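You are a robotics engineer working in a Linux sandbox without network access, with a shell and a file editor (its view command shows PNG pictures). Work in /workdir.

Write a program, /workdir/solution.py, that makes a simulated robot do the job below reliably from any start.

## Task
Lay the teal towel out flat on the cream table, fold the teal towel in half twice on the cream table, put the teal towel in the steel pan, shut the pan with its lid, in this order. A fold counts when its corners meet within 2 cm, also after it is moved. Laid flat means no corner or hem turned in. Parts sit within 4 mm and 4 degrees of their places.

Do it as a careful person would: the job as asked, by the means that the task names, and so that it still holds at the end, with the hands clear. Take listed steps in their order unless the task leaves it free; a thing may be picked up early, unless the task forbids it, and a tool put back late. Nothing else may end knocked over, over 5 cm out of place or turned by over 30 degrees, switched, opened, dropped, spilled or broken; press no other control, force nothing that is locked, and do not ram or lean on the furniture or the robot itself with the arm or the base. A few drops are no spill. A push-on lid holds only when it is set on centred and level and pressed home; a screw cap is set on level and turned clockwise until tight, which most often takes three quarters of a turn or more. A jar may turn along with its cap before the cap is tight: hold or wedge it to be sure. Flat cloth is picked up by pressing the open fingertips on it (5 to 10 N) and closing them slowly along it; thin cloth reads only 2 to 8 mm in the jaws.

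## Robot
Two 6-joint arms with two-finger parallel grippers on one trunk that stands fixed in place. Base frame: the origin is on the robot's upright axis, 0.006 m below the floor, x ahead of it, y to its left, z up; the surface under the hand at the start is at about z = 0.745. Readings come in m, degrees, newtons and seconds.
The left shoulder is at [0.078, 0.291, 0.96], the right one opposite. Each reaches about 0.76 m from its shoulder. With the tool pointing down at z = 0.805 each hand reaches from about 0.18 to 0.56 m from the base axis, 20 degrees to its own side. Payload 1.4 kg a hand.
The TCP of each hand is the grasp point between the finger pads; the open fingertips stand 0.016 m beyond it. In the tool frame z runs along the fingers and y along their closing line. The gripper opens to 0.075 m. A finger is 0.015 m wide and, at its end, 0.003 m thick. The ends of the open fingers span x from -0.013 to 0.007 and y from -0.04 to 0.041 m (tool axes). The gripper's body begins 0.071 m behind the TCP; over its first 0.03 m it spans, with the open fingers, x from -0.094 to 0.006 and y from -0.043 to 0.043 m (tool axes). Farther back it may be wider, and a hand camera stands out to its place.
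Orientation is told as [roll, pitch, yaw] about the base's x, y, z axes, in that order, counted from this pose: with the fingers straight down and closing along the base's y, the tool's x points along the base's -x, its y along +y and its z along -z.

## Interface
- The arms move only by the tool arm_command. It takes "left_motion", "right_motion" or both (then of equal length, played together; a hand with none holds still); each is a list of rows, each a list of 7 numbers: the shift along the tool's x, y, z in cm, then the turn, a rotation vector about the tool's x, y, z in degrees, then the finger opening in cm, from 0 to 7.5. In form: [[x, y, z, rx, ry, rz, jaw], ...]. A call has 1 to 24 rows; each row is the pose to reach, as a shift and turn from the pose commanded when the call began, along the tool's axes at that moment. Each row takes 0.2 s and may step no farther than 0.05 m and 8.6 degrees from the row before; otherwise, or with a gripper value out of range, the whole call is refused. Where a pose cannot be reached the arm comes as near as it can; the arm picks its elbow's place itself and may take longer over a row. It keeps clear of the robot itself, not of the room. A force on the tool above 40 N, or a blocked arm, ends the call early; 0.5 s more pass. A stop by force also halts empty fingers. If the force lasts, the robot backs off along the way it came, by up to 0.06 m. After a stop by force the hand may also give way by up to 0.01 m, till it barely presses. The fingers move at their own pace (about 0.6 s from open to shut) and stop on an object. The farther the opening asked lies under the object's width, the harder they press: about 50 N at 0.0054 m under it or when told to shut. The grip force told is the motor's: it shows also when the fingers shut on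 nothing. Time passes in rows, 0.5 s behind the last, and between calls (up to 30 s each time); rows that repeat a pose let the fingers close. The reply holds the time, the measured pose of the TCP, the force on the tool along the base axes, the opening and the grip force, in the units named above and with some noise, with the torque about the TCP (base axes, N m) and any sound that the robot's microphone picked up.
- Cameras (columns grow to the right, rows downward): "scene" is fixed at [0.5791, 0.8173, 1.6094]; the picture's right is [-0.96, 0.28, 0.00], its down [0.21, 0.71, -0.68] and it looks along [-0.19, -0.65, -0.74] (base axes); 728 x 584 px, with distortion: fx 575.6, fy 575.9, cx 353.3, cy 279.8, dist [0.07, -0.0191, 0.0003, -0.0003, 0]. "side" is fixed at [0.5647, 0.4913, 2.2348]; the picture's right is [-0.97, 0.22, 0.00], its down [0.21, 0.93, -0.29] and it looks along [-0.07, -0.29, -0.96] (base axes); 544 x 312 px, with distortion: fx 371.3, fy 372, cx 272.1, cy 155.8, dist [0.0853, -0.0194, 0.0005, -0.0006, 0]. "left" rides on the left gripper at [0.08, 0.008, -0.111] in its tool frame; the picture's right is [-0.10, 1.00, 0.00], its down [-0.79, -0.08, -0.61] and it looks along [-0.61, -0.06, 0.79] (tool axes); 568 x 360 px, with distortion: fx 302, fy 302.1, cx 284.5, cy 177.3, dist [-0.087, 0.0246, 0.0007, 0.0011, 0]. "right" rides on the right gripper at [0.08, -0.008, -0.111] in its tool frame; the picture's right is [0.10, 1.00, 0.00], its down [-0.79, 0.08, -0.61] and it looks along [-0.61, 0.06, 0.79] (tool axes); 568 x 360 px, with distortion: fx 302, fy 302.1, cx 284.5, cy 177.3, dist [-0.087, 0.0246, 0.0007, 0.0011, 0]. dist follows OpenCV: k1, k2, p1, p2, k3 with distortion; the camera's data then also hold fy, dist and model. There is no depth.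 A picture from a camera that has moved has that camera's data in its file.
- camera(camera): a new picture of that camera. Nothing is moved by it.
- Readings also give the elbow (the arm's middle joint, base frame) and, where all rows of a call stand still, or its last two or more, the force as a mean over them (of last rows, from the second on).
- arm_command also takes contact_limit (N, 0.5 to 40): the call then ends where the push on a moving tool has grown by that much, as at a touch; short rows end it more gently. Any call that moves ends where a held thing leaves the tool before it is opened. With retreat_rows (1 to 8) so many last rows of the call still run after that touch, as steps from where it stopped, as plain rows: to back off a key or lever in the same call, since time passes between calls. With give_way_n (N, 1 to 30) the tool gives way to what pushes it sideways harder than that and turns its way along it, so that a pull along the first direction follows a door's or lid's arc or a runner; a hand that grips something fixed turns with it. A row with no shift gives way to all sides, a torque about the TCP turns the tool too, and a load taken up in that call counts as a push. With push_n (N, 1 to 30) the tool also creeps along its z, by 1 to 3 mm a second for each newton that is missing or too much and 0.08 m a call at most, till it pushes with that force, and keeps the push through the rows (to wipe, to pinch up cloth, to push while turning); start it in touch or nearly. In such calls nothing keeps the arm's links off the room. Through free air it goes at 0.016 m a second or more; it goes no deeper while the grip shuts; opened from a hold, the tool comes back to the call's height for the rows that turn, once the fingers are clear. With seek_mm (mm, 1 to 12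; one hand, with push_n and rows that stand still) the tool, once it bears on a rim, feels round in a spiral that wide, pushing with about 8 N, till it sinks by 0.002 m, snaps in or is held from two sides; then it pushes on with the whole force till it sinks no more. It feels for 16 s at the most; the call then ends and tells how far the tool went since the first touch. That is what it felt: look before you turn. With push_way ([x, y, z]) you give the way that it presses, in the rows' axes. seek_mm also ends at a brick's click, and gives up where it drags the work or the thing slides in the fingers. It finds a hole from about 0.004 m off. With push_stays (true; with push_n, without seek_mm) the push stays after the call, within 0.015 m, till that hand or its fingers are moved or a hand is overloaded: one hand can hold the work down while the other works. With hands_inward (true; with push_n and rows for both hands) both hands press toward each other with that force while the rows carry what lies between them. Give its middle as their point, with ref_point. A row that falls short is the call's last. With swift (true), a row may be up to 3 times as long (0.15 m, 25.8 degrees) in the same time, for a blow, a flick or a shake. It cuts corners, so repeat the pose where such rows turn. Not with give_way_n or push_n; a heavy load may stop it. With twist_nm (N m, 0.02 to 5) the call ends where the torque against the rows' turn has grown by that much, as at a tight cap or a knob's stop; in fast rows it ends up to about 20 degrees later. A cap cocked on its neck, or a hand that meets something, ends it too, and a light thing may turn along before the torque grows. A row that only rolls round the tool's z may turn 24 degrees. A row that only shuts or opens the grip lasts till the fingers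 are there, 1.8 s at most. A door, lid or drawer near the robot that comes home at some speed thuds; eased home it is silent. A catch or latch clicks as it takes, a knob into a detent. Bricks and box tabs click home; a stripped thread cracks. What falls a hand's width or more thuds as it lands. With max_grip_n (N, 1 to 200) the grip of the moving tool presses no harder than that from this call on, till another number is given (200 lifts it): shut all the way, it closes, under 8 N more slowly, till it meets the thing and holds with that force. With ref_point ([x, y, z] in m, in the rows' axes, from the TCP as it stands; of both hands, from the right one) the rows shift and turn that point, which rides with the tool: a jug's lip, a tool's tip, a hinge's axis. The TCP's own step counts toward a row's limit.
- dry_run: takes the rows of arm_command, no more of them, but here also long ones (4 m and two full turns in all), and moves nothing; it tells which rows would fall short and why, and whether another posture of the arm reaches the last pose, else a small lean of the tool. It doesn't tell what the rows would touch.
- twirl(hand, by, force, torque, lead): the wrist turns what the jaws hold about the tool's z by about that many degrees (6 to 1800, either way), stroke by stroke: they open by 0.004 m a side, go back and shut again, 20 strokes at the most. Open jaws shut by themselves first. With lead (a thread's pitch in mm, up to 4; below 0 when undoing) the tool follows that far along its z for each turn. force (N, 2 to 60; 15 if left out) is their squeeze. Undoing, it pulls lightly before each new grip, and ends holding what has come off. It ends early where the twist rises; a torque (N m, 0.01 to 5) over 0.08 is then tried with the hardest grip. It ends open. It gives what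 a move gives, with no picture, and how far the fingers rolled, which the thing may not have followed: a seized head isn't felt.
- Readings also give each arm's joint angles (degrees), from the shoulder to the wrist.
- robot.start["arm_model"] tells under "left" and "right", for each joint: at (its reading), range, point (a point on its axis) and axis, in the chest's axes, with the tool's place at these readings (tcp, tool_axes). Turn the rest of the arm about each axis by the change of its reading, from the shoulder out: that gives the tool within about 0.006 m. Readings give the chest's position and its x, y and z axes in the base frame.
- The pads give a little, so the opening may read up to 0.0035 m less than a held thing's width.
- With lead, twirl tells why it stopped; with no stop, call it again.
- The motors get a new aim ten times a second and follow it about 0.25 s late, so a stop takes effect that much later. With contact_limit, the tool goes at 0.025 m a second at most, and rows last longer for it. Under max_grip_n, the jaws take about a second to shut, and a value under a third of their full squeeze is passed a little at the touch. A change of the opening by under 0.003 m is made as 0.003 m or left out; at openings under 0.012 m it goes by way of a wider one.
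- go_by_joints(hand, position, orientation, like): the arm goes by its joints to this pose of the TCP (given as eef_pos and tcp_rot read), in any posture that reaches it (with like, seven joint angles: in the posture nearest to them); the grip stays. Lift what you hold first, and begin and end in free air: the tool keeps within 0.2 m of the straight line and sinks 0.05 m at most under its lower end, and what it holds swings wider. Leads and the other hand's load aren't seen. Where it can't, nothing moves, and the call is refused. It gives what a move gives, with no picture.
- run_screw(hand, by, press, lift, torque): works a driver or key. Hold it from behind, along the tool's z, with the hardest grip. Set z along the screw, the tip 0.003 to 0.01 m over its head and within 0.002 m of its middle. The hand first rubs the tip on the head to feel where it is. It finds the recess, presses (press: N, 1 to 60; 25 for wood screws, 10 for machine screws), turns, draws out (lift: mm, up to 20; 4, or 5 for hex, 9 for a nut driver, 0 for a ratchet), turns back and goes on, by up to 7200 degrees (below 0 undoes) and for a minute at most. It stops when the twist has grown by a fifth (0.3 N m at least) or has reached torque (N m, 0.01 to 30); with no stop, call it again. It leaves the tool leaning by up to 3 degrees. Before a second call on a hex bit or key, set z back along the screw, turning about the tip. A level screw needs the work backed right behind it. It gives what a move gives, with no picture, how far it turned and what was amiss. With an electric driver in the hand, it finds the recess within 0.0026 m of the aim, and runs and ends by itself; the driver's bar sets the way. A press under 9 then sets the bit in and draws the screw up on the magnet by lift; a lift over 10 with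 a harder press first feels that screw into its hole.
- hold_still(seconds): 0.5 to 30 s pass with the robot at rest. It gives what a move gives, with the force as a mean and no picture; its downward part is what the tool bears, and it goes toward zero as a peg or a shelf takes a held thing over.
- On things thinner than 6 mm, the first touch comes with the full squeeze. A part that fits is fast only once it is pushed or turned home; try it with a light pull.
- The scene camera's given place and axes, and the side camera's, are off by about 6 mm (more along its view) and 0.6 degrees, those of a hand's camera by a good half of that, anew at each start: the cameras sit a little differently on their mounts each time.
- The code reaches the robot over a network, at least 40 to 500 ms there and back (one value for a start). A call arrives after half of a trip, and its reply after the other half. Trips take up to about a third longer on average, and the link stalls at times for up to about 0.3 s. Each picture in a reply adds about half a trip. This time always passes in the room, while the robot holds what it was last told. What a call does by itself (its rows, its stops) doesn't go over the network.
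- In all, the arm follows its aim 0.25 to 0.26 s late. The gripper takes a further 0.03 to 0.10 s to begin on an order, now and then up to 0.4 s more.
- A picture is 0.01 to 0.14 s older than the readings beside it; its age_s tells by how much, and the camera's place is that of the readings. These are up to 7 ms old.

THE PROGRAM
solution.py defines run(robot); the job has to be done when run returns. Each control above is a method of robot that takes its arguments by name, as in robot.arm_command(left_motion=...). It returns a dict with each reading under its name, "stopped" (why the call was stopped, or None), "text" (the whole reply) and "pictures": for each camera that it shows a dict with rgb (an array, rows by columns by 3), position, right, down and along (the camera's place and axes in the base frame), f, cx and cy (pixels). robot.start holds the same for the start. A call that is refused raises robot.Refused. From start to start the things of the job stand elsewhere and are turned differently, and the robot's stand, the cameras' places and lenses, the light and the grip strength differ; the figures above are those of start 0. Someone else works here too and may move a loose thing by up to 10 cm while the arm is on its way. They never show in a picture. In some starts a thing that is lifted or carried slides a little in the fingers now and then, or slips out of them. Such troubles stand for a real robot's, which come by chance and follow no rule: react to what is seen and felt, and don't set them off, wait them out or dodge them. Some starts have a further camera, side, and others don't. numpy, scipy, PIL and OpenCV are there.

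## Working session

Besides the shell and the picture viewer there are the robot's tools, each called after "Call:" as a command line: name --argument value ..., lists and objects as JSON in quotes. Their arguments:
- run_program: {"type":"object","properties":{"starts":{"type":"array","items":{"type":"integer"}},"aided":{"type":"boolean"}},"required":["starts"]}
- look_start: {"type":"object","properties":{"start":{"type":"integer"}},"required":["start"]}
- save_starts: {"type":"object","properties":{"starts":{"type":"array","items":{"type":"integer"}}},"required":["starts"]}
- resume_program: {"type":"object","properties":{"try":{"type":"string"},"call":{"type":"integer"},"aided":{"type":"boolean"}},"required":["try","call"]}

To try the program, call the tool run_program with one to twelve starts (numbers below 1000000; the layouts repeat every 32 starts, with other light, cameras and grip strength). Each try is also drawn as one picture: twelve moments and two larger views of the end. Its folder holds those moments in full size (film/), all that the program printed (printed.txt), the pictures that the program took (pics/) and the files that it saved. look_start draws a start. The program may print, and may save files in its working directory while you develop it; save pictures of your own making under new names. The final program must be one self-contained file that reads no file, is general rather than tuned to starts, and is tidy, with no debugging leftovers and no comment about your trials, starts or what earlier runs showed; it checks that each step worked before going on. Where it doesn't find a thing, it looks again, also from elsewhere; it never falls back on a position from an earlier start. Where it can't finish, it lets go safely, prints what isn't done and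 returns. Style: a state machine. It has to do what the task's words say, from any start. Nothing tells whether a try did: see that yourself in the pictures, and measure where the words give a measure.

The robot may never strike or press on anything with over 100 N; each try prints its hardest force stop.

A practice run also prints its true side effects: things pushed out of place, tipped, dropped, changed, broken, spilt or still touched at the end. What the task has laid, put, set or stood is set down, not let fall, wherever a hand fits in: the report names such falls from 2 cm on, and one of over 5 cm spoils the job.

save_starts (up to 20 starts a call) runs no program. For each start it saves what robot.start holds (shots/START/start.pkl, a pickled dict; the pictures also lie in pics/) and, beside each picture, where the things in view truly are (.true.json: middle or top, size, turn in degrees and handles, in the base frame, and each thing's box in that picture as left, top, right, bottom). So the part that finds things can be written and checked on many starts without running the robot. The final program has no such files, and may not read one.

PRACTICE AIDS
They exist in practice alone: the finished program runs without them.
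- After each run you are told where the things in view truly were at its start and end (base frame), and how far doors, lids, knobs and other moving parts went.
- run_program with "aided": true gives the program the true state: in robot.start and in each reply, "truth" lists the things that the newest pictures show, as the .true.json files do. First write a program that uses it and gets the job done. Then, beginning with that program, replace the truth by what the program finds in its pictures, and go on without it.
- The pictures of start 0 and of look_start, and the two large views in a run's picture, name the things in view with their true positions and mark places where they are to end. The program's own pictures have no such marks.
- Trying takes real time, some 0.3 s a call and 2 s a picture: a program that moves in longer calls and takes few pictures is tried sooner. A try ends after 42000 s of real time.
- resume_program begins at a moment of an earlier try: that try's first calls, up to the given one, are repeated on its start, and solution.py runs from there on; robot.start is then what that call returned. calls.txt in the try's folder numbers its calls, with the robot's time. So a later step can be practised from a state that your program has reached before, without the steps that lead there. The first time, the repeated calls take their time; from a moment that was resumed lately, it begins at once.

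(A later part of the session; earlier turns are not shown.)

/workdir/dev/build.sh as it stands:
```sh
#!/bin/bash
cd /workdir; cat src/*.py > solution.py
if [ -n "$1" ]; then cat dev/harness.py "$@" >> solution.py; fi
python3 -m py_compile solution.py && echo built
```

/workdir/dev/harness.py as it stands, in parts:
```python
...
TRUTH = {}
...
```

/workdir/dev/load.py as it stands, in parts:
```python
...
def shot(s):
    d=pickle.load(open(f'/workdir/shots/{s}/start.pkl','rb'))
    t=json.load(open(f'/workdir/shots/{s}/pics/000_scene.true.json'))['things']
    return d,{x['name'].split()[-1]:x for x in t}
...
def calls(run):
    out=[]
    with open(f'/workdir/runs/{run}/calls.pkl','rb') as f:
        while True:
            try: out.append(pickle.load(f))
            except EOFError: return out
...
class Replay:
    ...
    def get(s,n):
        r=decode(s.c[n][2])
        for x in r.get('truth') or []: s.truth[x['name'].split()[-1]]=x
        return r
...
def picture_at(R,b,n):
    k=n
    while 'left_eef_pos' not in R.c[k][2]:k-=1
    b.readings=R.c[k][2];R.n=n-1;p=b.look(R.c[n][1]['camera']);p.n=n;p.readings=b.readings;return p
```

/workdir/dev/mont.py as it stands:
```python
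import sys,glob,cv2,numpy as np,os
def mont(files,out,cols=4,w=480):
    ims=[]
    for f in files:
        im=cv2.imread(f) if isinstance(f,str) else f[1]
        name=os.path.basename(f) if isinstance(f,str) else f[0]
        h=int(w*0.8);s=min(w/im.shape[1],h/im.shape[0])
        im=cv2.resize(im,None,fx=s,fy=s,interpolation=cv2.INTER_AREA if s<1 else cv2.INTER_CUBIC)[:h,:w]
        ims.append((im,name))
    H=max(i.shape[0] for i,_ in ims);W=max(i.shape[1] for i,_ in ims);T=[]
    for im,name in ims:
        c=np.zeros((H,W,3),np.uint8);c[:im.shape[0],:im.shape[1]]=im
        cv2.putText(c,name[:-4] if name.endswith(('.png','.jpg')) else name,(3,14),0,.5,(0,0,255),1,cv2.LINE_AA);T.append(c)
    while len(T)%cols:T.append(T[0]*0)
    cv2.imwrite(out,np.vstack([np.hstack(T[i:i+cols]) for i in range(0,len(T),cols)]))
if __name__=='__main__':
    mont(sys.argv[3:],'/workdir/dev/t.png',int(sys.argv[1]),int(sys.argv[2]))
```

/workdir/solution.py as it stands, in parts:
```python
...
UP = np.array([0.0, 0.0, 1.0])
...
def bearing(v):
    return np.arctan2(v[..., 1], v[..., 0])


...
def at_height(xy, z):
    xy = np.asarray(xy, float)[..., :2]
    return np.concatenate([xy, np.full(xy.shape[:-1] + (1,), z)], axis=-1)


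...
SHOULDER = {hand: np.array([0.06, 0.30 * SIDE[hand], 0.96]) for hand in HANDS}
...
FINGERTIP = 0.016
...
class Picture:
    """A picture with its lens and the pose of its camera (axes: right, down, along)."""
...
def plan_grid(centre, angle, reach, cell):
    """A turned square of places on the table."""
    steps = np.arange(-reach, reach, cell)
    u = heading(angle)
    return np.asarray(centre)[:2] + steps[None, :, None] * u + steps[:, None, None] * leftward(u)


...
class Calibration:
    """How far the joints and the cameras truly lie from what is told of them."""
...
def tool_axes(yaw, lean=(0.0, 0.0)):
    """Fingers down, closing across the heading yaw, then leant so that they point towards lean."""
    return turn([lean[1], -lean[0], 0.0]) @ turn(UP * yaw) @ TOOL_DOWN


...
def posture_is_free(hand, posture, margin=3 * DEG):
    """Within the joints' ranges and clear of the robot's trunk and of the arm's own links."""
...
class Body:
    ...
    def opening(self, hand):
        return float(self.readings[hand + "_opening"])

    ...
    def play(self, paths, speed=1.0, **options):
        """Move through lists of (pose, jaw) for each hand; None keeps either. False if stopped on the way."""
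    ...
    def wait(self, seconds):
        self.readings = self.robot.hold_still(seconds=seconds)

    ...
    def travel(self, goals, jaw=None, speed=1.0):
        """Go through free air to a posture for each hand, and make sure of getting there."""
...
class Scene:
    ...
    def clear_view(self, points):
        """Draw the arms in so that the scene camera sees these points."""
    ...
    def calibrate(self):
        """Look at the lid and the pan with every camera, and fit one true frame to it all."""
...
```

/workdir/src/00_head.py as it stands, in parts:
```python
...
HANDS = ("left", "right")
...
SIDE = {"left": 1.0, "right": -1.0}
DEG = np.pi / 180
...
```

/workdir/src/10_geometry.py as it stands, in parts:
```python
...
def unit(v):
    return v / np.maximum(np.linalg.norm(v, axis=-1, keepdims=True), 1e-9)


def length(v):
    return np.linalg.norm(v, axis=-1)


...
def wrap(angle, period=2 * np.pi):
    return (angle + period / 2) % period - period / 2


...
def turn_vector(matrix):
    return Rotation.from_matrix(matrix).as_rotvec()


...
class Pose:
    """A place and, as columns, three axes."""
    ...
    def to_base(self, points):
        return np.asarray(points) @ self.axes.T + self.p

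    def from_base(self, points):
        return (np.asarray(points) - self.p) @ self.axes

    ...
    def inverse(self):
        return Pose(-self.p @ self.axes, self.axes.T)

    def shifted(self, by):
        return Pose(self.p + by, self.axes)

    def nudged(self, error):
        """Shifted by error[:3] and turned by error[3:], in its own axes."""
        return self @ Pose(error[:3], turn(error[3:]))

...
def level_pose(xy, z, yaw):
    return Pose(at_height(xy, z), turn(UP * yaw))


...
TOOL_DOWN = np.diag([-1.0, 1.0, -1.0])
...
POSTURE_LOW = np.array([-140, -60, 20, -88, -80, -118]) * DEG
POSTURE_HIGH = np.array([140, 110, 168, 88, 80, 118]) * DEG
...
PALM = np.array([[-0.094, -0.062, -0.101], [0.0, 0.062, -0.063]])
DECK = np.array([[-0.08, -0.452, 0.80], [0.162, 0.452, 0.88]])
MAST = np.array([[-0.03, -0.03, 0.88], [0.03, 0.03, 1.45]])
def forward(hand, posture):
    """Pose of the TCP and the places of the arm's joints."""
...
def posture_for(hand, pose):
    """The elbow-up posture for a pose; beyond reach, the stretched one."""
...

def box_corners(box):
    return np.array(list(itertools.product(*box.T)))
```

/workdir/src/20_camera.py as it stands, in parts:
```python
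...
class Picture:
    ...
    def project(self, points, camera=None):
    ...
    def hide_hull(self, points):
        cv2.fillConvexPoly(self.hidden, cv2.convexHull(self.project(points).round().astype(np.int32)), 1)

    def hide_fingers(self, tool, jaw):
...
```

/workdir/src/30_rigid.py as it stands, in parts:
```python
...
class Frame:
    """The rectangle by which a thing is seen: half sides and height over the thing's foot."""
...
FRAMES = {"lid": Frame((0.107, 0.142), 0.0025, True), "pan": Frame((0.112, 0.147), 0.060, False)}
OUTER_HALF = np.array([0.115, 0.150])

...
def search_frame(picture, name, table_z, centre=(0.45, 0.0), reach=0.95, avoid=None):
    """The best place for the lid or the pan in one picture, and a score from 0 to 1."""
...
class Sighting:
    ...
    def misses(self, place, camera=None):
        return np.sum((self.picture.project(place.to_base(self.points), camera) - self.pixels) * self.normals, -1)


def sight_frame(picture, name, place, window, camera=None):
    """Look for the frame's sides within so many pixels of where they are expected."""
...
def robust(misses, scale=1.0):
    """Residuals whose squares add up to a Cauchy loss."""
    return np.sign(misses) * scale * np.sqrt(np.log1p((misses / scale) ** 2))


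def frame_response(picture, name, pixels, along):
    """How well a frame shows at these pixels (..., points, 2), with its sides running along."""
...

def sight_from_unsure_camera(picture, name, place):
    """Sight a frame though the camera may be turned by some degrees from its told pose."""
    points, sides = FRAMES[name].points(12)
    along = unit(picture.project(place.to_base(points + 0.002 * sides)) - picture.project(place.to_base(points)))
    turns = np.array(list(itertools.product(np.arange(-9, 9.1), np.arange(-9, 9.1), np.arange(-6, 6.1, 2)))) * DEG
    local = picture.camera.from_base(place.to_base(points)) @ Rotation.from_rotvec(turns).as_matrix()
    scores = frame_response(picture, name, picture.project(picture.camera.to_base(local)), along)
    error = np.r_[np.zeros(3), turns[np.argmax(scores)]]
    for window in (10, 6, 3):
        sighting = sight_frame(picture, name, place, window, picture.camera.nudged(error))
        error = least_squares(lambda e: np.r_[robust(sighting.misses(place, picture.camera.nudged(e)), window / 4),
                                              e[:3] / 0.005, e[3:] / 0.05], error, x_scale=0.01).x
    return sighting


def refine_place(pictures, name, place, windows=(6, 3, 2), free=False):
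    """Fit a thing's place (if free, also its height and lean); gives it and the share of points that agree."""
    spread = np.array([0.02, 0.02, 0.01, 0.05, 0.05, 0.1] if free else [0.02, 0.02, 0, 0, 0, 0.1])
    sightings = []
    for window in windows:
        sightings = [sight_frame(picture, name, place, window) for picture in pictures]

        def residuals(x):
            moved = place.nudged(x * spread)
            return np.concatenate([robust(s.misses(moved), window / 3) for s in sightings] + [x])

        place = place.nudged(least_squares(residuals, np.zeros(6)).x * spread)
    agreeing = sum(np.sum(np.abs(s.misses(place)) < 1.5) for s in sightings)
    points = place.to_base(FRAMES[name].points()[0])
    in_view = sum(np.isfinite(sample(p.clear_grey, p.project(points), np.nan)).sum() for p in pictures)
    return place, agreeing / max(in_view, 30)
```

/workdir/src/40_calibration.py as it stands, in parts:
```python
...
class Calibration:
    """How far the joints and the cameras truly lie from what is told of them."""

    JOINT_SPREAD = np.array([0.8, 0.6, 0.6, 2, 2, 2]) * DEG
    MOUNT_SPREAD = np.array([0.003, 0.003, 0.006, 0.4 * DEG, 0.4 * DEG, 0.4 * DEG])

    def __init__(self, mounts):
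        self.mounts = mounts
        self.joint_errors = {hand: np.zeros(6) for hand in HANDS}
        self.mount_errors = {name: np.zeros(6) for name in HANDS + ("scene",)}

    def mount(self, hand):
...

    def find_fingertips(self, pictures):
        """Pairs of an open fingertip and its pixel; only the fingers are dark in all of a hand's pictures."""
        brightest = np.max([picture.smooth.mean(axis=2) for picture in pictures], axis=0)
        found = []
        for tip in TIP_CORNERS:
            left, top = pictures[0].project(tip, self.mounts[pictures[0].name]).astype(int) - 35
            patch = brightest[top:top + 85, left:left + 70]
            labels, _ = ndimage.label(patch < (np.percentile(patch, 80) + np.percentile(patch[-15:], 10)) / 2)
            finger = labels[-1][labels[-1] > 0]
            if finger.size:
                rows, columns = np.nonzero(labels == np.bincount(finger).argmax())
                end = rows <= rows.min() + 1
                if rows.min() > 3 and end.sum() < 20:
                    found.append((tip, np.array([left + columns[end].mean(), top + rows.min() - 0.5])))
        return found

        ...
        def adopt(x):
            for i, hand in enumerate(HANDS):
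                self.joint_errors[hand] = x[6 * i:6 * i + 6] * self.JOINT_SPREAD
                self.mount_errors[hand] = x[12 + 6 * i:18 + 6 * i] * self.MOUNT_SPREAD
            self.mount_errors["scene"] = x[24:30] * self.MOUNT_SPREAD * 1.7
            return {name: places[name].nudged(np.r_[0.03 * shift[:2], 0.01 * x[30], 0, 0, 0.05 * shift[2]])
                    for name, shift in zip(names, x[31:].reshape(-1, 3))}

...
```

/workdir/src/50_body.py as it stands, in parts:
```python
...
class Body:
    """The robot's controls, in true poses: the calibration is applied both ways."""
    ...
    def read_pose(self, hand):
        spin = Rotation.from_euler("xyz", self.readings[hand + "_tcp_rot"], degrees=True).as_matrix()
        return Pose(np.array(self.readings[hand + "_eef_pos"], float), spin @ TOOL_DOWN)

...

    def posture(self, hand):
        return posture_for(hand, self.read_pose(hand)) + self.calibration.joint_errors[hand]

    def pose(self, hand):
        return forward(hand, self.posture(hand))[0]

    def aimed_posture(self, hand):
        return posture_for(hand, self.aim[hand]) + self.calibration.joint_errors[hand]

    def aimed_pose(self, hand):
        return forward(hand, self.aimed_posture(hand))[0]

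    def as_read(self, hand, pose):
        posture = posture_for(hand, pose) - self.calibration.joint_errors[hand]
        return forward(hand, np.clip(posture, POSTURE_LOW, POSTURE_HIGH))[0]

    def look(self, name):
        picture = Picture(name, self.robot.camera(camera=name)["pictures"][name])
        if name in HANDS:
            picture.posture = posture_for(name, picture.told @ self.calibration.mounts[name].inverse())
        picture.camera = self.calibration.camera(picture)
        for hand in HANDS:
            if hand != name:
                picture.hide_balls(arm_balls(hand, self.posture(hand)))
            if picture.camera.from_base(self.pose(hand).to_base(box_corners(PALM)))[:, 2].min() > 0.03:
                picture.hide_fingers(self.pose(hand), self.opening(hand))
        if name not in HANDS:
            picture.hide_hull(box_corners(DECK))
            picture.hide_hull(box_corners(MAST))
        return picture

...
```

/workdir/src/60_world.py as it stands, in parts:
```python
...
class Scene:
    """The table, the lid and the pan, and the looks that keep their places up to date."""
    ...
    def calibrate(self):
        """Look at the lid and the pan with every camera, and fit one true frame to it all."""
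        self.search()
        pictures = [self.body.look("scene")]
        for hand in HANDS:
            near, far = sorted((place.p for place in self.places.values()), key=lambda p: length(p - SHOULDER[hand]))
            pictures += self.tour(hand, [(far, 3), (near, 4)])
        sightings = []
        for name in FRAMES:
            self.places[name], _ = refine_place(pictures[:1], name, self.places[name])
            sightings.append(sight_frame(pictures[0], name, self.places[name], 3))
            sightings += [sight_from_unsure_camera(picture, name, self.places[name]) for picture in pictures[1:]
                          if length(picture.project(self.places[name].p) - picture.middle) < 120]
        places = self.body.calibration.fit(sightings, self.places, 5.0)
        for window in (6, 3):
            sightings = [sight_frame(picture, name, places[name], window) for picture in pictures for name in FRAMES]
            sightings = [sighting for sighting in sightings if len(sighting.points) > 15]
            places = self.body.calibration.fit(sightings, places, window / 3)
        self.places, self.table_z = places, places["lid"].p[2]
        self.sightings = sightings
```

View /workdir/dev/t.png

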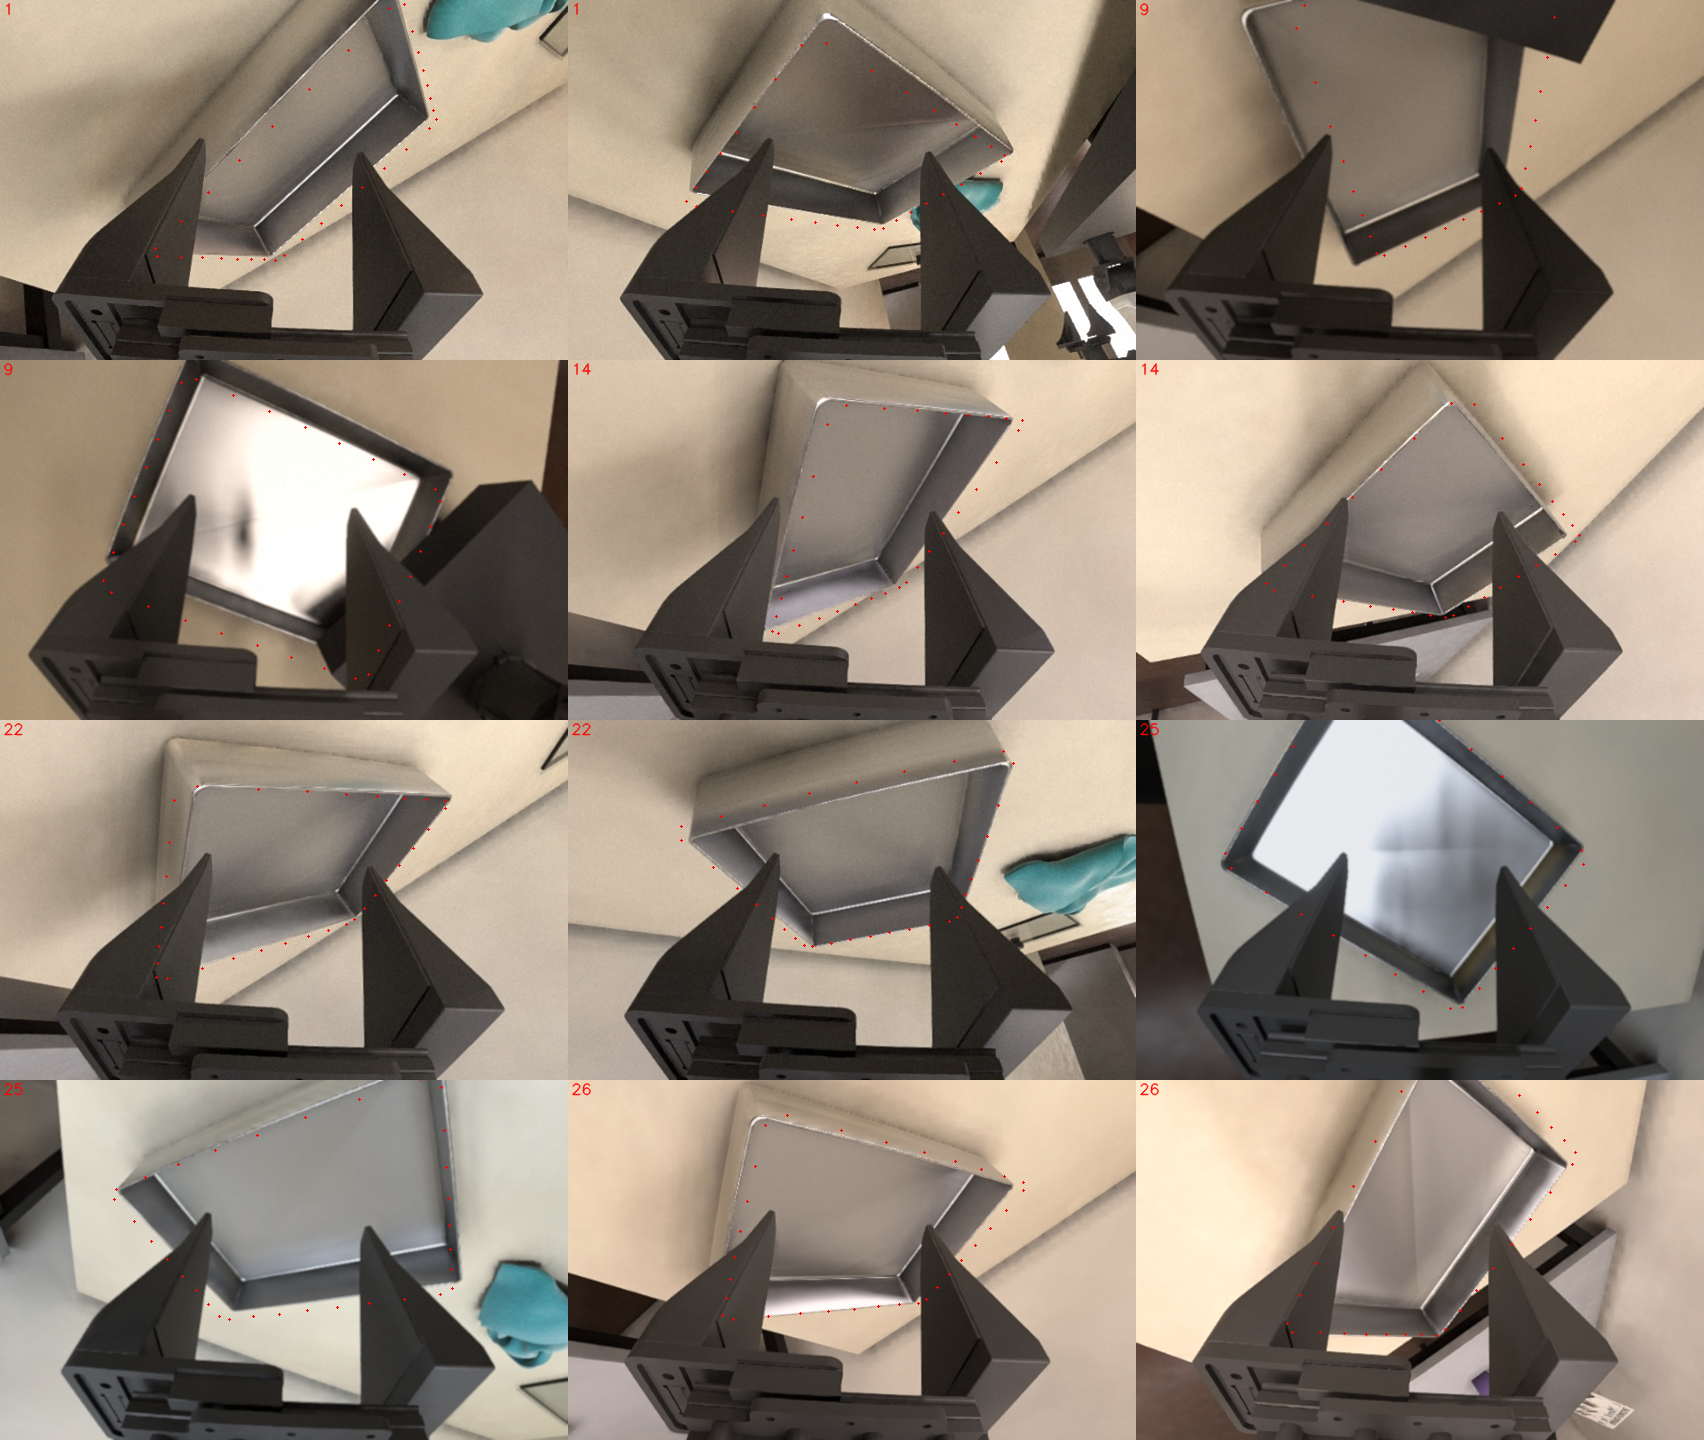

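```bash
cd /workdir; python3 - <<'E'
s=open('src/30_rigid.py').read()
a=s.index('def sight_from_unsure_camera');b=s.index('def refine_place')
s=s[:a]+'''def visible_edges(picture, name, place):
    """Points on a thing's frame, for the pan also on its floor's border, and their sides' way in the picture."""
    points, sides = FRAMES[name].points(12)
    if name == "pan":
        floor, floor_sides = PAN_FLOOR.points(6)
        eye = place.from_base(picture.camera.p)
        at_rim = floor + (eye - floor) * (FRAMES[name].height - PAN_FLOOR.height) / (eye[2] - PAN_FLOOR.height)
        open_to_view = np.all(np.abs(at_rim[:, :2]) < FRAMES[name].half, axis=1)
        points, sides = np.vstack([points, floor[open_to_view]]), np.vstack([sides, floor_sides[open_to_view]])
    points, further = place.to_base(points), place.to_base(points + 0.002 * sides)
    return points, unit(picture.project(further) - picture.project(points))


@dataclass
class Fix:
    """A camera's pose in a thing's axes as one picture shows it, and the covariance of its error."""
    picture: Picture
    name: str
    camera: Pose
    covariance: np.ndarray


def fix_camera(picture, name, place, doubt):
    """Find the camera's pose by a frame, if it is turned by no more than doubt (degrees) from the expected."""
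    points, along = visible_edges(picture, name, place)
    steps = np.linspace(-doubt, doubt, 17) * DEG
    turns = np.array(list(itertools.product(steps, steps, steps[2:-2:2])))
    local = picture.camera.from_base(points) @ Rotation.from_rotvec(turns).as_matrix()
    scores = frame_response(picture, name, picture.project(picture.camera.to_base(local)), along)
    camera = picture.camera.nudged(np.r_[np.zeros(3), turns[np.argmax(scores)]])
    spread = np.repeat([0.005, 0.03], 3)
    for window in (9, 5, 3):
        sighting = sight_frame(picture, name, place, window, camera)
        fit = least_squares(lambda x: np.r_[robust(sighting.misses(place, camera.nudged(x * spread)), window / 4), x],
                            np.zeros(6))
        camera = camera.nudged(fit.x * spread)
    if np.sum(np.abs(sighting.misses(place, camera)) < 1) < 30:
        return None
    slopes = fit.jac[:-6] / spread * (1.0 if FRAMES[name].dark_line else 0.5)
    return Fix(picture, name, place.inverse() @ camera, np.linalg.inv(slopes.T @ slopes + np.eye(6)))


'''+s[b:]
s=s.replace('OUTER_HALF =','PAN_FLOOR = Frame((0.109, 0.144), 0.003, False)\nOUTER_HALF =')
open('src/30_rigid.py','w').write(s)

s=open('src/40_calibration.py').read()
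a=s.index('    JOINT_SPREAD');b=s.index('    def find_fingertips');c=s.index('    def fit')
s=s[:a]+'''    ARM_SPREAD = np.r_[np.array([0.6, 0.4, 0.4, 2, 2, 2]) * DEG, 0.002, 0.002, 0.002]
    MOUNT_SPREAD = np.array([0.003, 0.003, 0.006, 0.4 * DEG, 0.4 * DEG, 0.4 * DEG])
    PLAY = np.repeat([0.0015, 0.2 * DEG], 3)

    def __init__(self, mounts):
        self.mounts = mounts
        self.joint_errors = {hand: np.zeros(6) for hand in HANDS}
        self.arm_shifts = {hand: np.zeros(3) for hand in HANDS}
        self.mount_errors = {name: np.zeros(6) for name in HANDS + ("scene",)}

    def true_pose(self, hand, read_posture):
        return forward(hand, read_posture + self.joint_errors[hand])[0].shifted(self.arm_shifts[hand])

    def read_posture(self, hand, true_pose):
        return posture_for(hand, true_pose.shifted(-self.arm_shifts[hand])) - self.joint_errors[hand]

    def mount(self, hand):
        return self.mounts[hand].nudged(self.mount_errors[hand])

    def camera(self, picture):
        if picture.name in HANDS:
            return self.true_pose(picture.name, picture.posture) @ self.mount(picture.name)
        return picture.told.nudged(self.mount_errors[picture.name])

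'''+s[b:c]+'''    def adopt(self, x):
        """Take on errors given in units of their spread. In mid reach the TCP is read nearly true."""
        for hand, errors in zip(HANDS, x[:30].reshape(2, 15)):
            arm = errors[:9] * self.ARM_SPREAD
            middle = Pose(np.array([0.4, 0.2 * SIDE[hand], 0.85]), TOOL_DOWN)
            self.joint_errors[hand] = arm[:6]
            self.arm_shifts[hand] = arm[6:] + middle.p - forward(hand, posture_for(hand, middle) + arm[:6])[0].p
            self.mount_errors[hand] = errors[9:] * self.MOUNT_SPREAD
        self.mount_errors["scene"] = x[30:36] * self.MOUNT_SPREAD * 1.7

    def fit(self, fixes, places, pictures):
        """Fit all errors, the things' places and the table's height; gives the places and each fix's misfit."""
        tips = [(own[0], *found) for own in ([p for p in pictures if p.name == hand] for hand in HANDS) if own
                for found in self.find_fingertips(own)]
        weights = [np.linalg.inv(np.linalg.cholesky(fix.covariance + np.diag(self.PLAY ** 2) * (fix.picture.name in HANDS)))
                   for fix in fixes]

        def placed(x):
            return {name: places[name].nudged(np.r_[0.05 * shift[:2], 0.02 * x[36], 0, 0, 0.1 * shift[2]])
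                    for name, shift in zip(places, x[37:].reshape(-1, 3))}

        def misfits(x):
            self.adopt(x)
            moved = placed(x)
            errors = [(moved[fix.name] @ fix.camera).inverse() @ self.camera(fix.picture) for fix in fixes]
            return np.array([weight @ np.r_[e.p, turn_vector(e.axes)] for weight, e in zip(weights, errors)])

        def residuals(x, scale):
            misfit = misfits(x)
            sizes = length(misfit)[:, None] + 1e-9
            return np.concatenate([(misfit * robust(sizes, scale) / sizes).ravel(), x]
                                  + [robust((p.project(tip, self.mount(p.name)) - pixel) / 1.5, scale) for p, tip, pixel in tips])

        best = np.zeros(37 + 3 * len(places))
        for scale in (12, 3):
            best = least_squares(residuals, best, args=(scale,), max_nfev=25, ftol=1e-4).x
        remaining = length(misfits(best))
        for picture in pictures:
            picture.camera = self.camera(picture)
        return placed(best), remaining
'''
open('src/40_calibration.py','w').write(s)

s=open('src/50_body.py').read()
a=s.index('    def posture(self');b=s.index('    def look(')
s=s[:a]+'''    def pose(self, hand):
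        return self.calibration.true_pose(hand, posture_for(hand, self.read_pose(hand)))

    def posture(self, hand):
        return posture_for(hand, self.pose(hand))

    def aimed_pose(self, hand):
        return self.calibration.true_pose(hand, posture_for(hand, self.aim[hand]))

    def aimed_posture(self, hand):
        return posture_for(hand, self.aimed_pose(hand))

    def as_read(self, hand, pose):
        return forward(hand, np.clip(self.calibration.read_posture(hand, pose), POSTURE_LOW, POSTURE_HIGH))[0]

'''+s[b:]
s=s.replace('''        if name not in HANDS:
            picture.hide_hull(box_corners(DECK))
            picture.hide_hull(box_corners(MAST))
''','''        for box in (DECK, MAST):
            picture.hide_hull(box_corners(box, 12))
''').replace('''            if picture.camera.from_base(self.pose(hand).to_base(box_corners(PALM)))[:, 2].min() > 0.03:
                picture.hide''','''            picture.hide''')
open('src/50_body.py','w').write(s)
s=open('src/10_geometry.py').read()
s=s.replace('''def box_corners(box):
    return np.array(list(itertools.product(*box.T)))''','''def box_corners(box, count=2):
    """The corners of a box, or a finer grid in it."""
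    return np.array(list(itertools.product(*np.linspace(*box, count).T)))''')
open('src/10_geometry.py','w').write(s)
s=open('src/20_camera.py').read()
s=s.replace('''        cv2.fillConvexPoly(self.hidden, cv2.convexHull(self.project(points).round().astype(np.int32)), 1)
''','''        local = self.camera.from_base(points)
        ahead = points[local[:, 2] > 0.4 * length(local)]
        if len(ahead) > 2:
            cv2.fillConvexPoly(self.hidden, cv2.convexHull(self.project(ahead).round().astype(np.int32)), 1)
''')
open('src/20_camera.py','w').write(s)

s=open('src/60_world.py').read()
a=s.index('        sightings = []\n')
s=s[:a]+'''        self.fit_to(pictures)

    def fit_to(self, pictures):
        """First by the lid, which is hard to mistake, then by both things."""
        fixes = []
        for names, doubt in ((["lid"], 8), (FRAMES, 4), (FRAMES, 1.5)):
            known = {fix.picture.name for fix in fixes} | {"scene"}
            for name in FRAMES:
                self.places[name], _ = refine_place(pictures[:1], name, self.places[name])
            fixes = [fix_camera(picture, name, self.places[name], doubt if picture.name in known else 8)
                     for picture in pictures for name in names
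                     if picture.name == "scene" or length(picture.project(self.places[name].p) - picture.middle) < 150]
            fixes = [fix for fix in fixes if fix]
            if fixes:
                self.places, misfits = self.body.calibration.fit(fixes, self.places, pictures)
        self.table_z = self.places["lid"].p[2]
        self.misfits = [(f.picture.name[0] + f.name[0], round(m, 1)) for f, m in zip(fixes, misfits.tolist())]
'''
open('src/60_world.py','w').write(s)
E
cat > dev/t3.py <<'E'
exec(open('dev/load.py').read())
for st in (1,9,14,22,25,26):
    R=Replay(f'005_start{st}');b=Body(R);t=shot(st)[1];z=t['table']['top'][2];sc=Scene(b)
    P=[picture_at(R,b,n) for n,c in enumerate(R.c) if c[0]=='camera']
    k=max(i for i,p in enumerate(P) if p.name=='scene');P=P[k:]
    true={n:level_pose(t[n]['centre'],z,t[n]['yaw']*DEG) for n in FRAMES}
    sc.places={n:search_frame(P[0],n,.74,true[n].p,.3)[1] for n in FRAMES};t0=time.time()
    sc.fit_to(P)
    print(st,*[f"{n} {((sc.places[n].p-true[n].p)*1000).round(1)} {wrap(sc.places[n].yaw-true[n].yaw,np.pi)/DEG:.1f}" for n in FRAMES],[(v/DEG).round(1).tolist() for v in b.calibration.joint_errors.values()],*[f'{a}{m}' for a,m in sc.misfits],round(time.time()-t0,1))
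E
python3 dev/t3.py
```

```text
1 lid [0.8 3.8 0.8] 0.1 pan [-1.1  1.5  0.8] 0.3 [[0.1, 0.3, -0.0, -0.6, -0.3, 0.7], [-0.3, 0.6, 0.1, 1.7, 0.2, -0.0]] sl1.5 sp1.8 ll1.6 ll1.6 lp3.1 lp3.9 ll1.5 ll0.9 lp2.2 rp2.9 rl2.0 rp1.6 rp2.2 rl5.8 rl4.0 rl5.4 rp1.2 4.8
9 lid [2.8 1.5 1.1] -0.3 pan [-0.9  3.9  1.1] 0.3 [[0.0, 0.1, 0.0, -0.4, 1.1, 2.3], [-0.0, 0.4, 0.0, 4.6, 0.3, -2.8]] sl0.7 sp1.2 ll1.2 ll0.7 ll0.6 ll0.6 rp1.2 rp2.0 rl2.1 rl3.2 rl1.5 rp6.3 rp1.5 3.3
14 lid [1.6 4.1 0. ] 0.4 pan [ 2.6 -0.4  0. ] -0.1 [[-0.0, 0.2, -0.2, -2.0, 0.5, -0.3], [-0.7, 0.5, -0.1, 0.3, 1.8, -0.5]] sl0.8 sp1.5 lp2.9 lp3.7 ll1.4 ll1.0 lp2.3 ll0.7 ll0.7 lp1.6 rp1.8 rl2.1 rl2.3 rl2.4 rp1.9 rp3.3 rp1.3 3.6
22 lid [ 1.4  0.2 -0.7] -0.1 pan [ 2.8 -3.4 -0.7] -0.1 [[0.1, 0.2, -0.0, 2.5, -0.3, -2.5], [-0.2, 0.7, -0.1, -1.3, 0.4, -0.6]] sl1.5 sp1.8 ll1.1 lp2.2 lp2.2 ll0.9 ll1.2 ll1.2 rp1.1 rp2.0 rp2.4 rl3.3 rl2.0 rl3.5 rp2.2 3.4
25 lid [ 2.1  0.7 -1.4] 0.4 pan [ 0.5 -2.4 -1.4] 0.1 [[0.7, -0.2, 0.2, 1.5, -3.2, 1.9], [0.0, -0.2, -0.0, -1.6, -0.7, 2.1]] sl0.8 sp1.0 ll2.1 ll1.9 ll1.6 lp2.6 lp3.0 ll2.6 lp2.5 rp1.3 rp1.1 rp0.5 rp0.8 3.0
26 lid [ 2.2  3.3 -0.7] -0.1 pan [-0.8  0.  -0.7] -0.2 [[0.5, 0.0, -0.1, -2.9, -2.5, 0.8], [0.0, 0.5, -0.0, 0.4, -1.4, -1.8]] sl0.7 sp1.6 ll1.7 ll2.2 lp5.4 lp5.8 lp5.6 ll1.4 ll1.8 rp1.7 rl1.4 rl2.1 rl4.1 rp8.1 rp1.3 rp1.3 4.0
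```

```bash
cd /workdir
cat > dev/exp_lib.py <<'E'
def reach(hand,p,yaw,least=0):
    out=unit((p-SHOULDER[hand])[:2])
    for lean in range(least,90,4):
        pose=Pose(np.array(p,float),tool_axes(yaw,out*lean*DEG))
        if posture_is_free(hand,posture_for(hand,pose)): return pose
def setup(robot):
    import os
    f=f'/workdir/dev/state_{STATE}.pkl' if 'STATE' in globals() else None
    if robot.start.get('t',1)>0:
        cal,lenses,places,z=_pk.loads(STATE)
        b=Body.__new__(Body);b.robot=robot;b.wait(.5);b.aim={h:b.read_pose(h) for h in HANDS};b.jaw={h:min(.075,b.opening(h)) for h in HANDS}
        b.lenses={n:Picture(n,dict(d,rgb=np.zeros((2,2,3)))) for n,d in lenses.items()}
        b.calibration=Calibration({h:Pose(*m) for h,m in cal[0].items()});b.calibration.joint_errors,b.calibration.arm_shifts,b.calibration.mount_errors=cal[1:]
        sc=Scene(b);sc.places={n:Pose(*p) for n,p in places.items()};sc.table_z=z
        return b,sc
    b=Body(robot);sc=Scene(b);sc.calibrate();c=b.calibration
    _pk.dump((({h:(m.p,m.axes) for h,m in c.mounts.items()},c.joint_errors,c.arm_shifts,c.mount_errors),{n:{k:v for k,v in d.items() if k!='rgb'} for n,d in robot.start['pictures'].items()},{n:(p.p,p.axes) for n,p in sc.places.items()},sc.table_z),open('state.pkl','wb'))
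    print('calls',robot.n,'z err',round(1000*(sc.table_z-TRUTH['table']['top'][2]),1),*[f"{n} {((x.p[:2]-TRUTH[n]['centre'][:2])*1000).round(1)} {wrap(x.yaw/DEG-TRUTH[n]['yaw'],180):.1f}" for n,x in sc.places.items()],*[f'{a}{m}' for a,m in sc.misfits])
    return b,sc
def corners(): return np.array(TRUTH['towel']['own_corners'])
def tell(b,sc,tag,hands=()):
    print(ROBOT.n,ROBOT.t,tag,*[f"{h[0]} {((b.pose(h).p-UP*sc.table_z)*1000).round().astype(int)} F{b.readings[h+'_wrist_force']} o{b.opening(h)*1000:.1f} g{b.readings[h+'_gripper_force']}" for h in hands],((corners()-UP*sc.table_z)*1000).round().astype(int).tolist(),TRUTH['towel']['lies_open'])
def pinch(b,sc,poses,jaw=.035,press=.008,n=6,look=True):
    b.travel({h:posture_for(h,p.shifted(UP*.10)) for h,p in poses.items()},jaw)
    b.play({h:[(p.shifted(UP*.02),jaw)] for h,p in poses.items()})
    if look:[b.look(h) for h in poses]
    b.play({h:[(p.shifted(-UP*press),jaw)] for h,p in poses.items()},.2);tell(b,sc,'pressed',poses)
    b.play({h:[(None,j) for j in np.linspace(jaw,0,n+1)[1:]]+[(None,0)]*2 for h in poses});tell(b,sc,'closed',poses)
    b.play({h:[(p.shifted(UP*.05),0)] for h,p in poses.items()},.4)
    if look:[b.look(h) for h in poses]
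    tell(b,sc,'up',poses)
E
cat > dev/exp_a.py <<'E'
@logged
def run(robot):
    b,sc=setup(robot);z=sc.table_z;mid=(sc.places['lid'].p[1]+sc.places['pan'].p[1])/2
    area=at_height(plan_grid((.42,mid),0,.21,.07).reshape(-1,2),z)
    sc.clear_view(area);b.look('scene')
    for it,k in enumerate((0,2,0)):
        c=corners()[k];out=unit((c-TRUTH['towel']['centre'])[:2]);h='left' if c[1]>0 else 'right'
        p=at_height(c[:2]-out*.015,z+FINGERTIP);az=bearing((p-SHOULDER[h])[:2]);yaw=az+wrap(bearing(out)-az,np.pi)
        pose=reach(h,p,yaw) or reach(h,p,-SIDE[h]*np.pi/2)
        pinch(b,sc,{h:pose})
        az=-SIDE[h]*40*DEG
        b.play({h:[(reach(h,at_height(p,z+.2),yaw),0)]})
        b.travel({h:posture_for(h,reach(h,np.array([.56,mid,z+.46]),az))},speed=.7);b.wait(1);b.look('scene');tell(b,sc,'hang',[h])
        path=[reach(h,np.array([x,mid,z+zz]),az,l) for x,zz,l in((.56,.39,0),(.48,.3,30),(.42,.2,30),(.36,.12,30),(.31,.04,20))]
        b.play({h:[(q,0) for q in path]},.7)
        b.play({h:[(None,.04),(None,.04),(path[-1].shifted(UP*.1),.04)]},.7)
        sc.clear_view(area);b.look('scene');tell(b,sc,'laid')
E
dev/build.sh dev/exp_lib.py dev/exp_a.py
```

```text
built
```

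Call:
run_program --starts '[26,6,30,16]' --aided true

```text
start 26: the program ran to its end; ended at 159 s after 85 calls; force stops 0; side effects: none; picture: runs/006_start26/film.png
truly, at the start (base frame, m): teal towel middle [0.387, -0.038, 0.754], its own corners [[0.438, 0.053, 0.736], [0.427, -0.109, 0.735], [0.454, -0.046, 0.782], [0.241, 0.007, 0.735]], 26% lying open; cream table top [0.527, -0.069, 0.732], turned -89.0 degrees; steel pan top [0.502, -0.488, 0.736], turned 124.0 degrees; steel pan middle [0.502, -0.488, 0.762], turned 124.0 degrees; clear pan lid middle [0.529, 0.396, 0.752], turned -90.0 degrees
truly, at the end (base frame, m): teal towel middle [0.44, -0.034, 0.754], its own corners [[0.438, -0.102, 0.735], [0.443, -0.02, 0.734], [0.565, 0.029, 0.735], [0.5, -0.077, 0.737]], 25% lying open; cream table top [0.527, -0.069, 0.732], turned -89.0 degrees; steel pan top [0.502, -0.488, 0.736], turned 124.0 degrees; steel pan middle [0.502, -0.488, 0.762], turned 124.0 degrees; clear pan lid middle [0.529, 0.396, 0.752], turned -90.0 degrees

start 6: the program ran to its end; ended at 148 s after 75 calls; force stops 0; side effects: none; picture: runs/006_start6/film.png
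truly, at the start (base frame, m): teal towel middle [0.446, 0.102, 0.765], its own corners [[0.538, 0.165, 0.749], [0.473, 0.026, 0.755], [0.47, 0.082, 0.807], [0.335, 0.195, 0.746]], 26% lying open; cream table top [0.537, 0.115, 0.743], turned -87.0 degrees; steel pan top [0.464, -0.326, 0.747], turned 12.0 degrees; steel pan middle [0.464, -0.326, 0.773], turned 12.0 degrees; clear pan lid middle [0.502, 0.563, 0.763], turned -61.0 degrees
truly, at the end (base frame, m): teal towel middle [0.479, 0.119, 0.759], its own corners [[0.28, 0.152, 0.757], [0.66, 0.109, 0.746], [0.433, 0.132, 0.745], [0.332, 0.148, 0.746]], 29% lying open; cream table top [0.537, 0.115, 0.743], turned -87.0 degrees; steel pan top [0.464, -0.326, 0.747], turned 12.0 degrees; steel pan middle [0.464, -0.326, 0.773], turned 12.0 degrees; clear pan lid middle [0.502, 0.563, 0.763], turned -61.0 degrees

start 30: the program ran to its end; ended at 169 s after 83 calls; force stops 0; side effects: none; picture: runs/006_start30/film.png
truly, at the start (base frame, m): teal towel middle [0.418, 0.011, 0.766], its own corners [[0.469, 0.109, 0.751], [0.446, -0.055, 0.748], [0.439, 0.0, 0.811], [0.273, 0.053, 0.749]], 29% lying open; cream table top [0.489, 0.008, 0.746], turned -82.0 degrees; steel pan top [0.514, -0.405, 0.75], turned 2.0 degrees; steel pan middle [0.514, -0.405, 0.776], turned 2.0 degrees; clear pan lid middle [0.4, 0.404, 0.766], turned -43.0 degrees
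truly, at the end (base frame, m): teal towel middle [0.408, -0.03, 0.773], its own corners [[0.429, -0.04, 0.749], [0.415, 0.038, 0.748], [0.481, -0.111, 0.749], [0.45, -0.07, 0.761]], 23% lying open; cream table top [0.489, 0.008, 0.746], turned -82.0 degrees; steel pan top [0.514, -0.405, 0.75], turned 2.0 degrees; steel pan middle [0.514, -0.405, 0.776], turned 2.0 degrees; clear pan lid middle [0.4, 0.404, 0.766], turned -43.0 degrees

start 16: the program ran to its end; ended at 155 s after 86 calls; force stops 0; side effects: none; picture: runs/006_start16/film.png
truly, at the start (base frame, m): teal towel middle [0.424, -0.037, 0.768], its own corners [[0.522, -0.009, 0.749], [0.395, -0.115, 0.747], [0.477, -0.102, 0.764], [0.356, 0.097, 0.748]], 25% lying open; cream table top [0.504, -0.022, 0.745], turned -89.0 degrees; steel pan top [0.384, -0.343, 0.749], turned 87.0 degrees; steel pan middle [0.384, -0.343, 0.775], turned 87.0 degrees; clear pan lid middle [0.496, 0.428, 0.765], turned -89.0 degrees
truly, at the end (base frame, m): teal towel middle [0.501, 0.034, 0.759], its own corners [[0.506, 0.085, 0.748], [0.279, 0.074, 0.749], [0.4, 0.116, 0.748], [0.547, 0.048, 0.747]], 36% lying open; cream table top [0.504, -0.022, 0.745], turned -89.0 degrees; steel pan top [0.384, -0.343, 0.749], turned 87.0 degrees; steel pan middle [0.384, -0.343, 0.775], turned 87.0 degrees; clear pan lid middle [0.496, 0.428, 0.765], turned -89.0 degrees
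```

```bash
cd /workdir; cat runs/006_start26/log.txt | cut -c1-200; for s in 6 30 16; do grep -v "pressed\|closed\|up" runs/006_start$s/log.txt | cut -c1-200; done
```

```text
calls 33 z err -0.8 lid [2.2 3.2] -0.1 pan [-0.6 -0. ] -0.2 sl0.7 sp1.6 ll1.5 ll2.1 lp5.2 lp5.9 lp5.7 ll1.1 ll1.9 rp1.8 rl1.5 rl2.5 rl4.6 rp7.8 rp1.3 rp1.1
39 73.1 pressed l [433  39  23] F[-0.5, -1.3, 4.4] o35.4 g0.3 [[436, 59, 4], [427, -109, 4], [453, -47, 55], [241, 6, 4]] 0.27
40 80.9 closed l [435  38  23] F[-0.1, 0.3, 4.9] o7.8 g11.0 [[450, 49, 4], [427, -109, 4], [452, -48, 56], [241, 7, 4]] 0.26
42 82.8 up l [431  42  60] F[-0.7, 0.1, -1.5] o4.3 g58.8 [[450, 54, 10], [427, -109, 4], [447, -51, 58], [241, 7, 4]] 0.27
47 90.7 hang l [561 -46 416] F[0.6, 0.1, -0.5] o3.5 g57.8 [[594, -51, 377], [665, -34, 167], [531, -152, 182], [591, -61, 226]] 0.13
52 101.0 laid [[357, -51, 4], [489, 10, 4], [537, -199, 35], [462, -77, 4]] 0.28
56 106.0 pressed r [ 528 -189   20] F[-2.4, -0.1, 3.8] o34.6 g0.0 [[357, -51, 4], [489, 10, 4], [546, -207, 4], [462, -77, 4]] 0.28
57 113.4 closed r [ 532 -187   20] F[1.7, -0.5, 3.1] o0.0 g31.9 [[357, -51, 4], [489, 10, 4], [549, -203, 3], [462, -77, 4]] 0.28
59 115.0 up r [ 523 -190   62] F[-8.0, -1.4, 0.0] o0.0 g31.7 [[357, -51, 4], [489, 10, 4], [541, -203, 19], [462, -77, 4]] 0.28
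63 121.8 hang r [563 -45 454] F[1.2, 0.0, 0.6] o0.0 g31.1 [[357, -51, 4], [489, 10, 4], [541, -203, 19], [462, -77, 4]] 0.28
67 130.9 laid [[357, -51, 4], [489, 10, 4], [541, -203, 20], [462, -77, 4]] 0.28
71 136.0 pressed r [373 -56  27] F[-0.2, -1.6, 10.7] o35.1 g0.6 [[357, -54, 2], [489, 10, 4], [541, -203, 20], [462, -77, 4]] 0.28
72 138.6 closed r [371 -57  26] F[-0.8, -2.8, 9.2] o2.5 g59.3 [[361, -43, 2], [489, 10, 4], [541, -203, 20], [464, -77, 4]] 0.28
74 139.9 up r [366 -58  60] F[0.9, -0.2, -2.2] o2.5 g58.8 [[361, -43, 4], [489, 10, 4], [541, -203, 20], [464, -77, 4]] 0.29
80 148.8 hang r [560 -44 460] F[1.7, 1.2, 1.1] o2.3 g58.8 [[583, -97, 279], [546, -21, 197], [605, 26, 122], [609, -64, 185]] 0.12
85 158.5 laid [[438, -102, 4], [443, -20, 3], [565, 29, 4], [500, -77, 6]] 0.25
real 214 cpu 8
calls 26 z err -0.9 lid [0.8 3.8] 0.3 pan [1.  1.6] -0.1 sl0.5 sp1.0 ll2.0 ll2.3 lp2.1 lp3.4 lp5.3 ll2.0 ll0.9 rp1.6 rp2.3 rp2.0 rp2.1
39 77.8 hang l [560 122 458] F[-1.5, 0.9, -0.5] o0.0 g24.5 [[544, 163, 5], [473, 26, 12], [470, 83, 64], [335, 195, 4]] 0.27
43 86.7 laid [[544, 163, 5], [473, 26, 12], [470, 83, 64], [335, 195, 4]] 0.27
55 107.9 hang l [561 120 458] F[1.1, -0.5, 1.9] o4.9 g7.6 [[646, 136, 275], [620, 120, 135], [512, 156, 151], [523, 161, 252]] 0.14
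60 117.7 laid [[498, 115, 45], [545, 140, 4], [408, 186, 4], [386, 159, 4]] 0.27
71 139.1 hang l [560 121 455] F[-0.1, -0.1, -0.2] o2.7 g54.4 [[569, 109, 466], [644, 114, 31], [432, 132, 4], [609, 142, 201]] 0.15
75 148.1 laid [[280, 152, 15], [660, 109, 4], [433, 132, 3], [332, 148, 4]] 0.29
real 202 cpu 7
calls 31 z err 0.6 lid [ 1.  -0.2] -0.4 pan [ 1.4 -4.2] 0.2 sl0.2 sp0.6 ll3.5 ll3.1 lp4.3 lp3.0 lp3.9 ll2.4 ll1.4 rp11.6 rp3.0 rl2.1 rl1.9 rl2.2 rp4.2 rp5.6
44 87.0 hang l [560  -2 455] F[1.4, 0.1, 1.5] o0.0 g31.0 [[475, 110, 2], [446, -55, 1], [439, 0, 64], [273, 53, 2]] 0.29
48 97.0 laid [[475, 110, 2], [446, -55, 1], [439, 0, 64], [273, 53, 2]] 0.29
60 122.6 hang r [561  -5 462] F[-0.4, -0.5, -1.6] o3.3 g54.5 [[534, 77, 287], [593, 38, 152], [615, -65, 152], [522, -1, 258]] 0.17
65 133.3 laid [[381, 42, 2], [506, 48, 1], [428, -92, 2], [379, -45, 1]] 0.28
78 157.2 hang l [560  -4 458] F[0.2, -0.2, 0.6] o5.9 g8.9 [[592, -75, 374], [596, 21, 337], [633, -110, 290], [597, -96, 396]] 0.16
83 168.1 laid [[429, -40, 2], [415, 38, 1], [481, -111, 2], [450, -70, 14]] 0.23
real 250 cpu 8
calls 33 z err -0.3 lid [0.3 3.7] 0.6 pan [ 0.8 -1.2] 1.0 sl0.5 sp4.8 ll0.7 ll1.9 ll0.6 lp9.3 lp3.8 ll1.3 lp2.3 rp2.0 rp2.8 rp1.9 rl0.9 rl1.7 rl2.0 rp8.4
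47 84.7 hang r [561  43 461] F[0.1, 0.0, -2.0] o0.0 g35.0 [[524, -24, 9], [395, -115, 2], [476, -102, 20], [356, 97, 3]] 0.25
51 94.1 laid [[524, -24, 9], [395, -115, 2], [476, -102, 20], [356, 97, 3]] 0.25
64 112.2 hang r [560  45 459] F[0.0, 0.0, -2.4] o2.4 g50.1 [[547, -6, 3], [654, 67, 169], [583, 69, 456], [636, 57, 57]] 0.13
69 122.6 laid [[547, -6, 2], [575, 8, 59], [304, 85, 9], [606, 94, 17]] 0.31
81 144.9 hang r [558  43 465] F[-2.7, -1.8, -1.8] o2.7 g49.5 [[499, 99, 64], [547, 70, 424], [531, 117, 231], [547, 47, 3]] 0.14
86 155.1 laid [[506, 85, 3], [279, 74, 4], [400, 116, 3], [547, 48, 2]] 0.36
real 188 cpu 8
```

```bash
cd /workdir; cat > dev/show.py <<'E'
exec(open('/workdir/dev/load.py').read())
# usage: show.py cols w run:from-to[:cam] ...
ims=[]
for a in sys.argv[3:]:
    a=a.split(':');C=calls(a[0].replace('_','_start'))
    for part in a[1].split(','):
        lo,hi=(part.split('-')*2)[:2]
        for n in range(int(lo),min(int(hi)+1,len(C))):
            for k,v in C[n][2]['pictures'].items():
                if len(a)>2 and k[0] not in a[2]:continue
                im=cv2.imdecode(v['rgb'],1)[...,::-1]
                if k=='scene' and len(a)>2 and 'z' in a[2]:
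                    p=Picture(k,dict(v,rgb=im[...,::-1]));lab,m=ndimage.label(p.towel)
                    if m:
                        r,c=np.nonzero(lab==np.bincount(lab.ravel())[1:].argmax()+1);w=max(130,np.ptp(c)//2+15,int(np.ptp(r)*.63)+15);h=int(w*.8)
                        im=np.pad(im,((300,300),(300,300),(0,0)));y=(r.min()+r.max())//2+300;x=(c.min()+c.max())//2+300;im=im[y-h:y+h,x-w:x+w]
                ims.append((f'{a[0]} {n}',np.ascontiguousarray(im)))
mont(ims,'/workdir/dev/t.png',int(sys.argv[1]),int(sys.argv[2]))
E
python3 dev/show.py 5 360 006_26:35-75:lrsz 006_6:28-36,60-75:lrsz 006_16:64,69,86:sz
```

```text
(no output)
```

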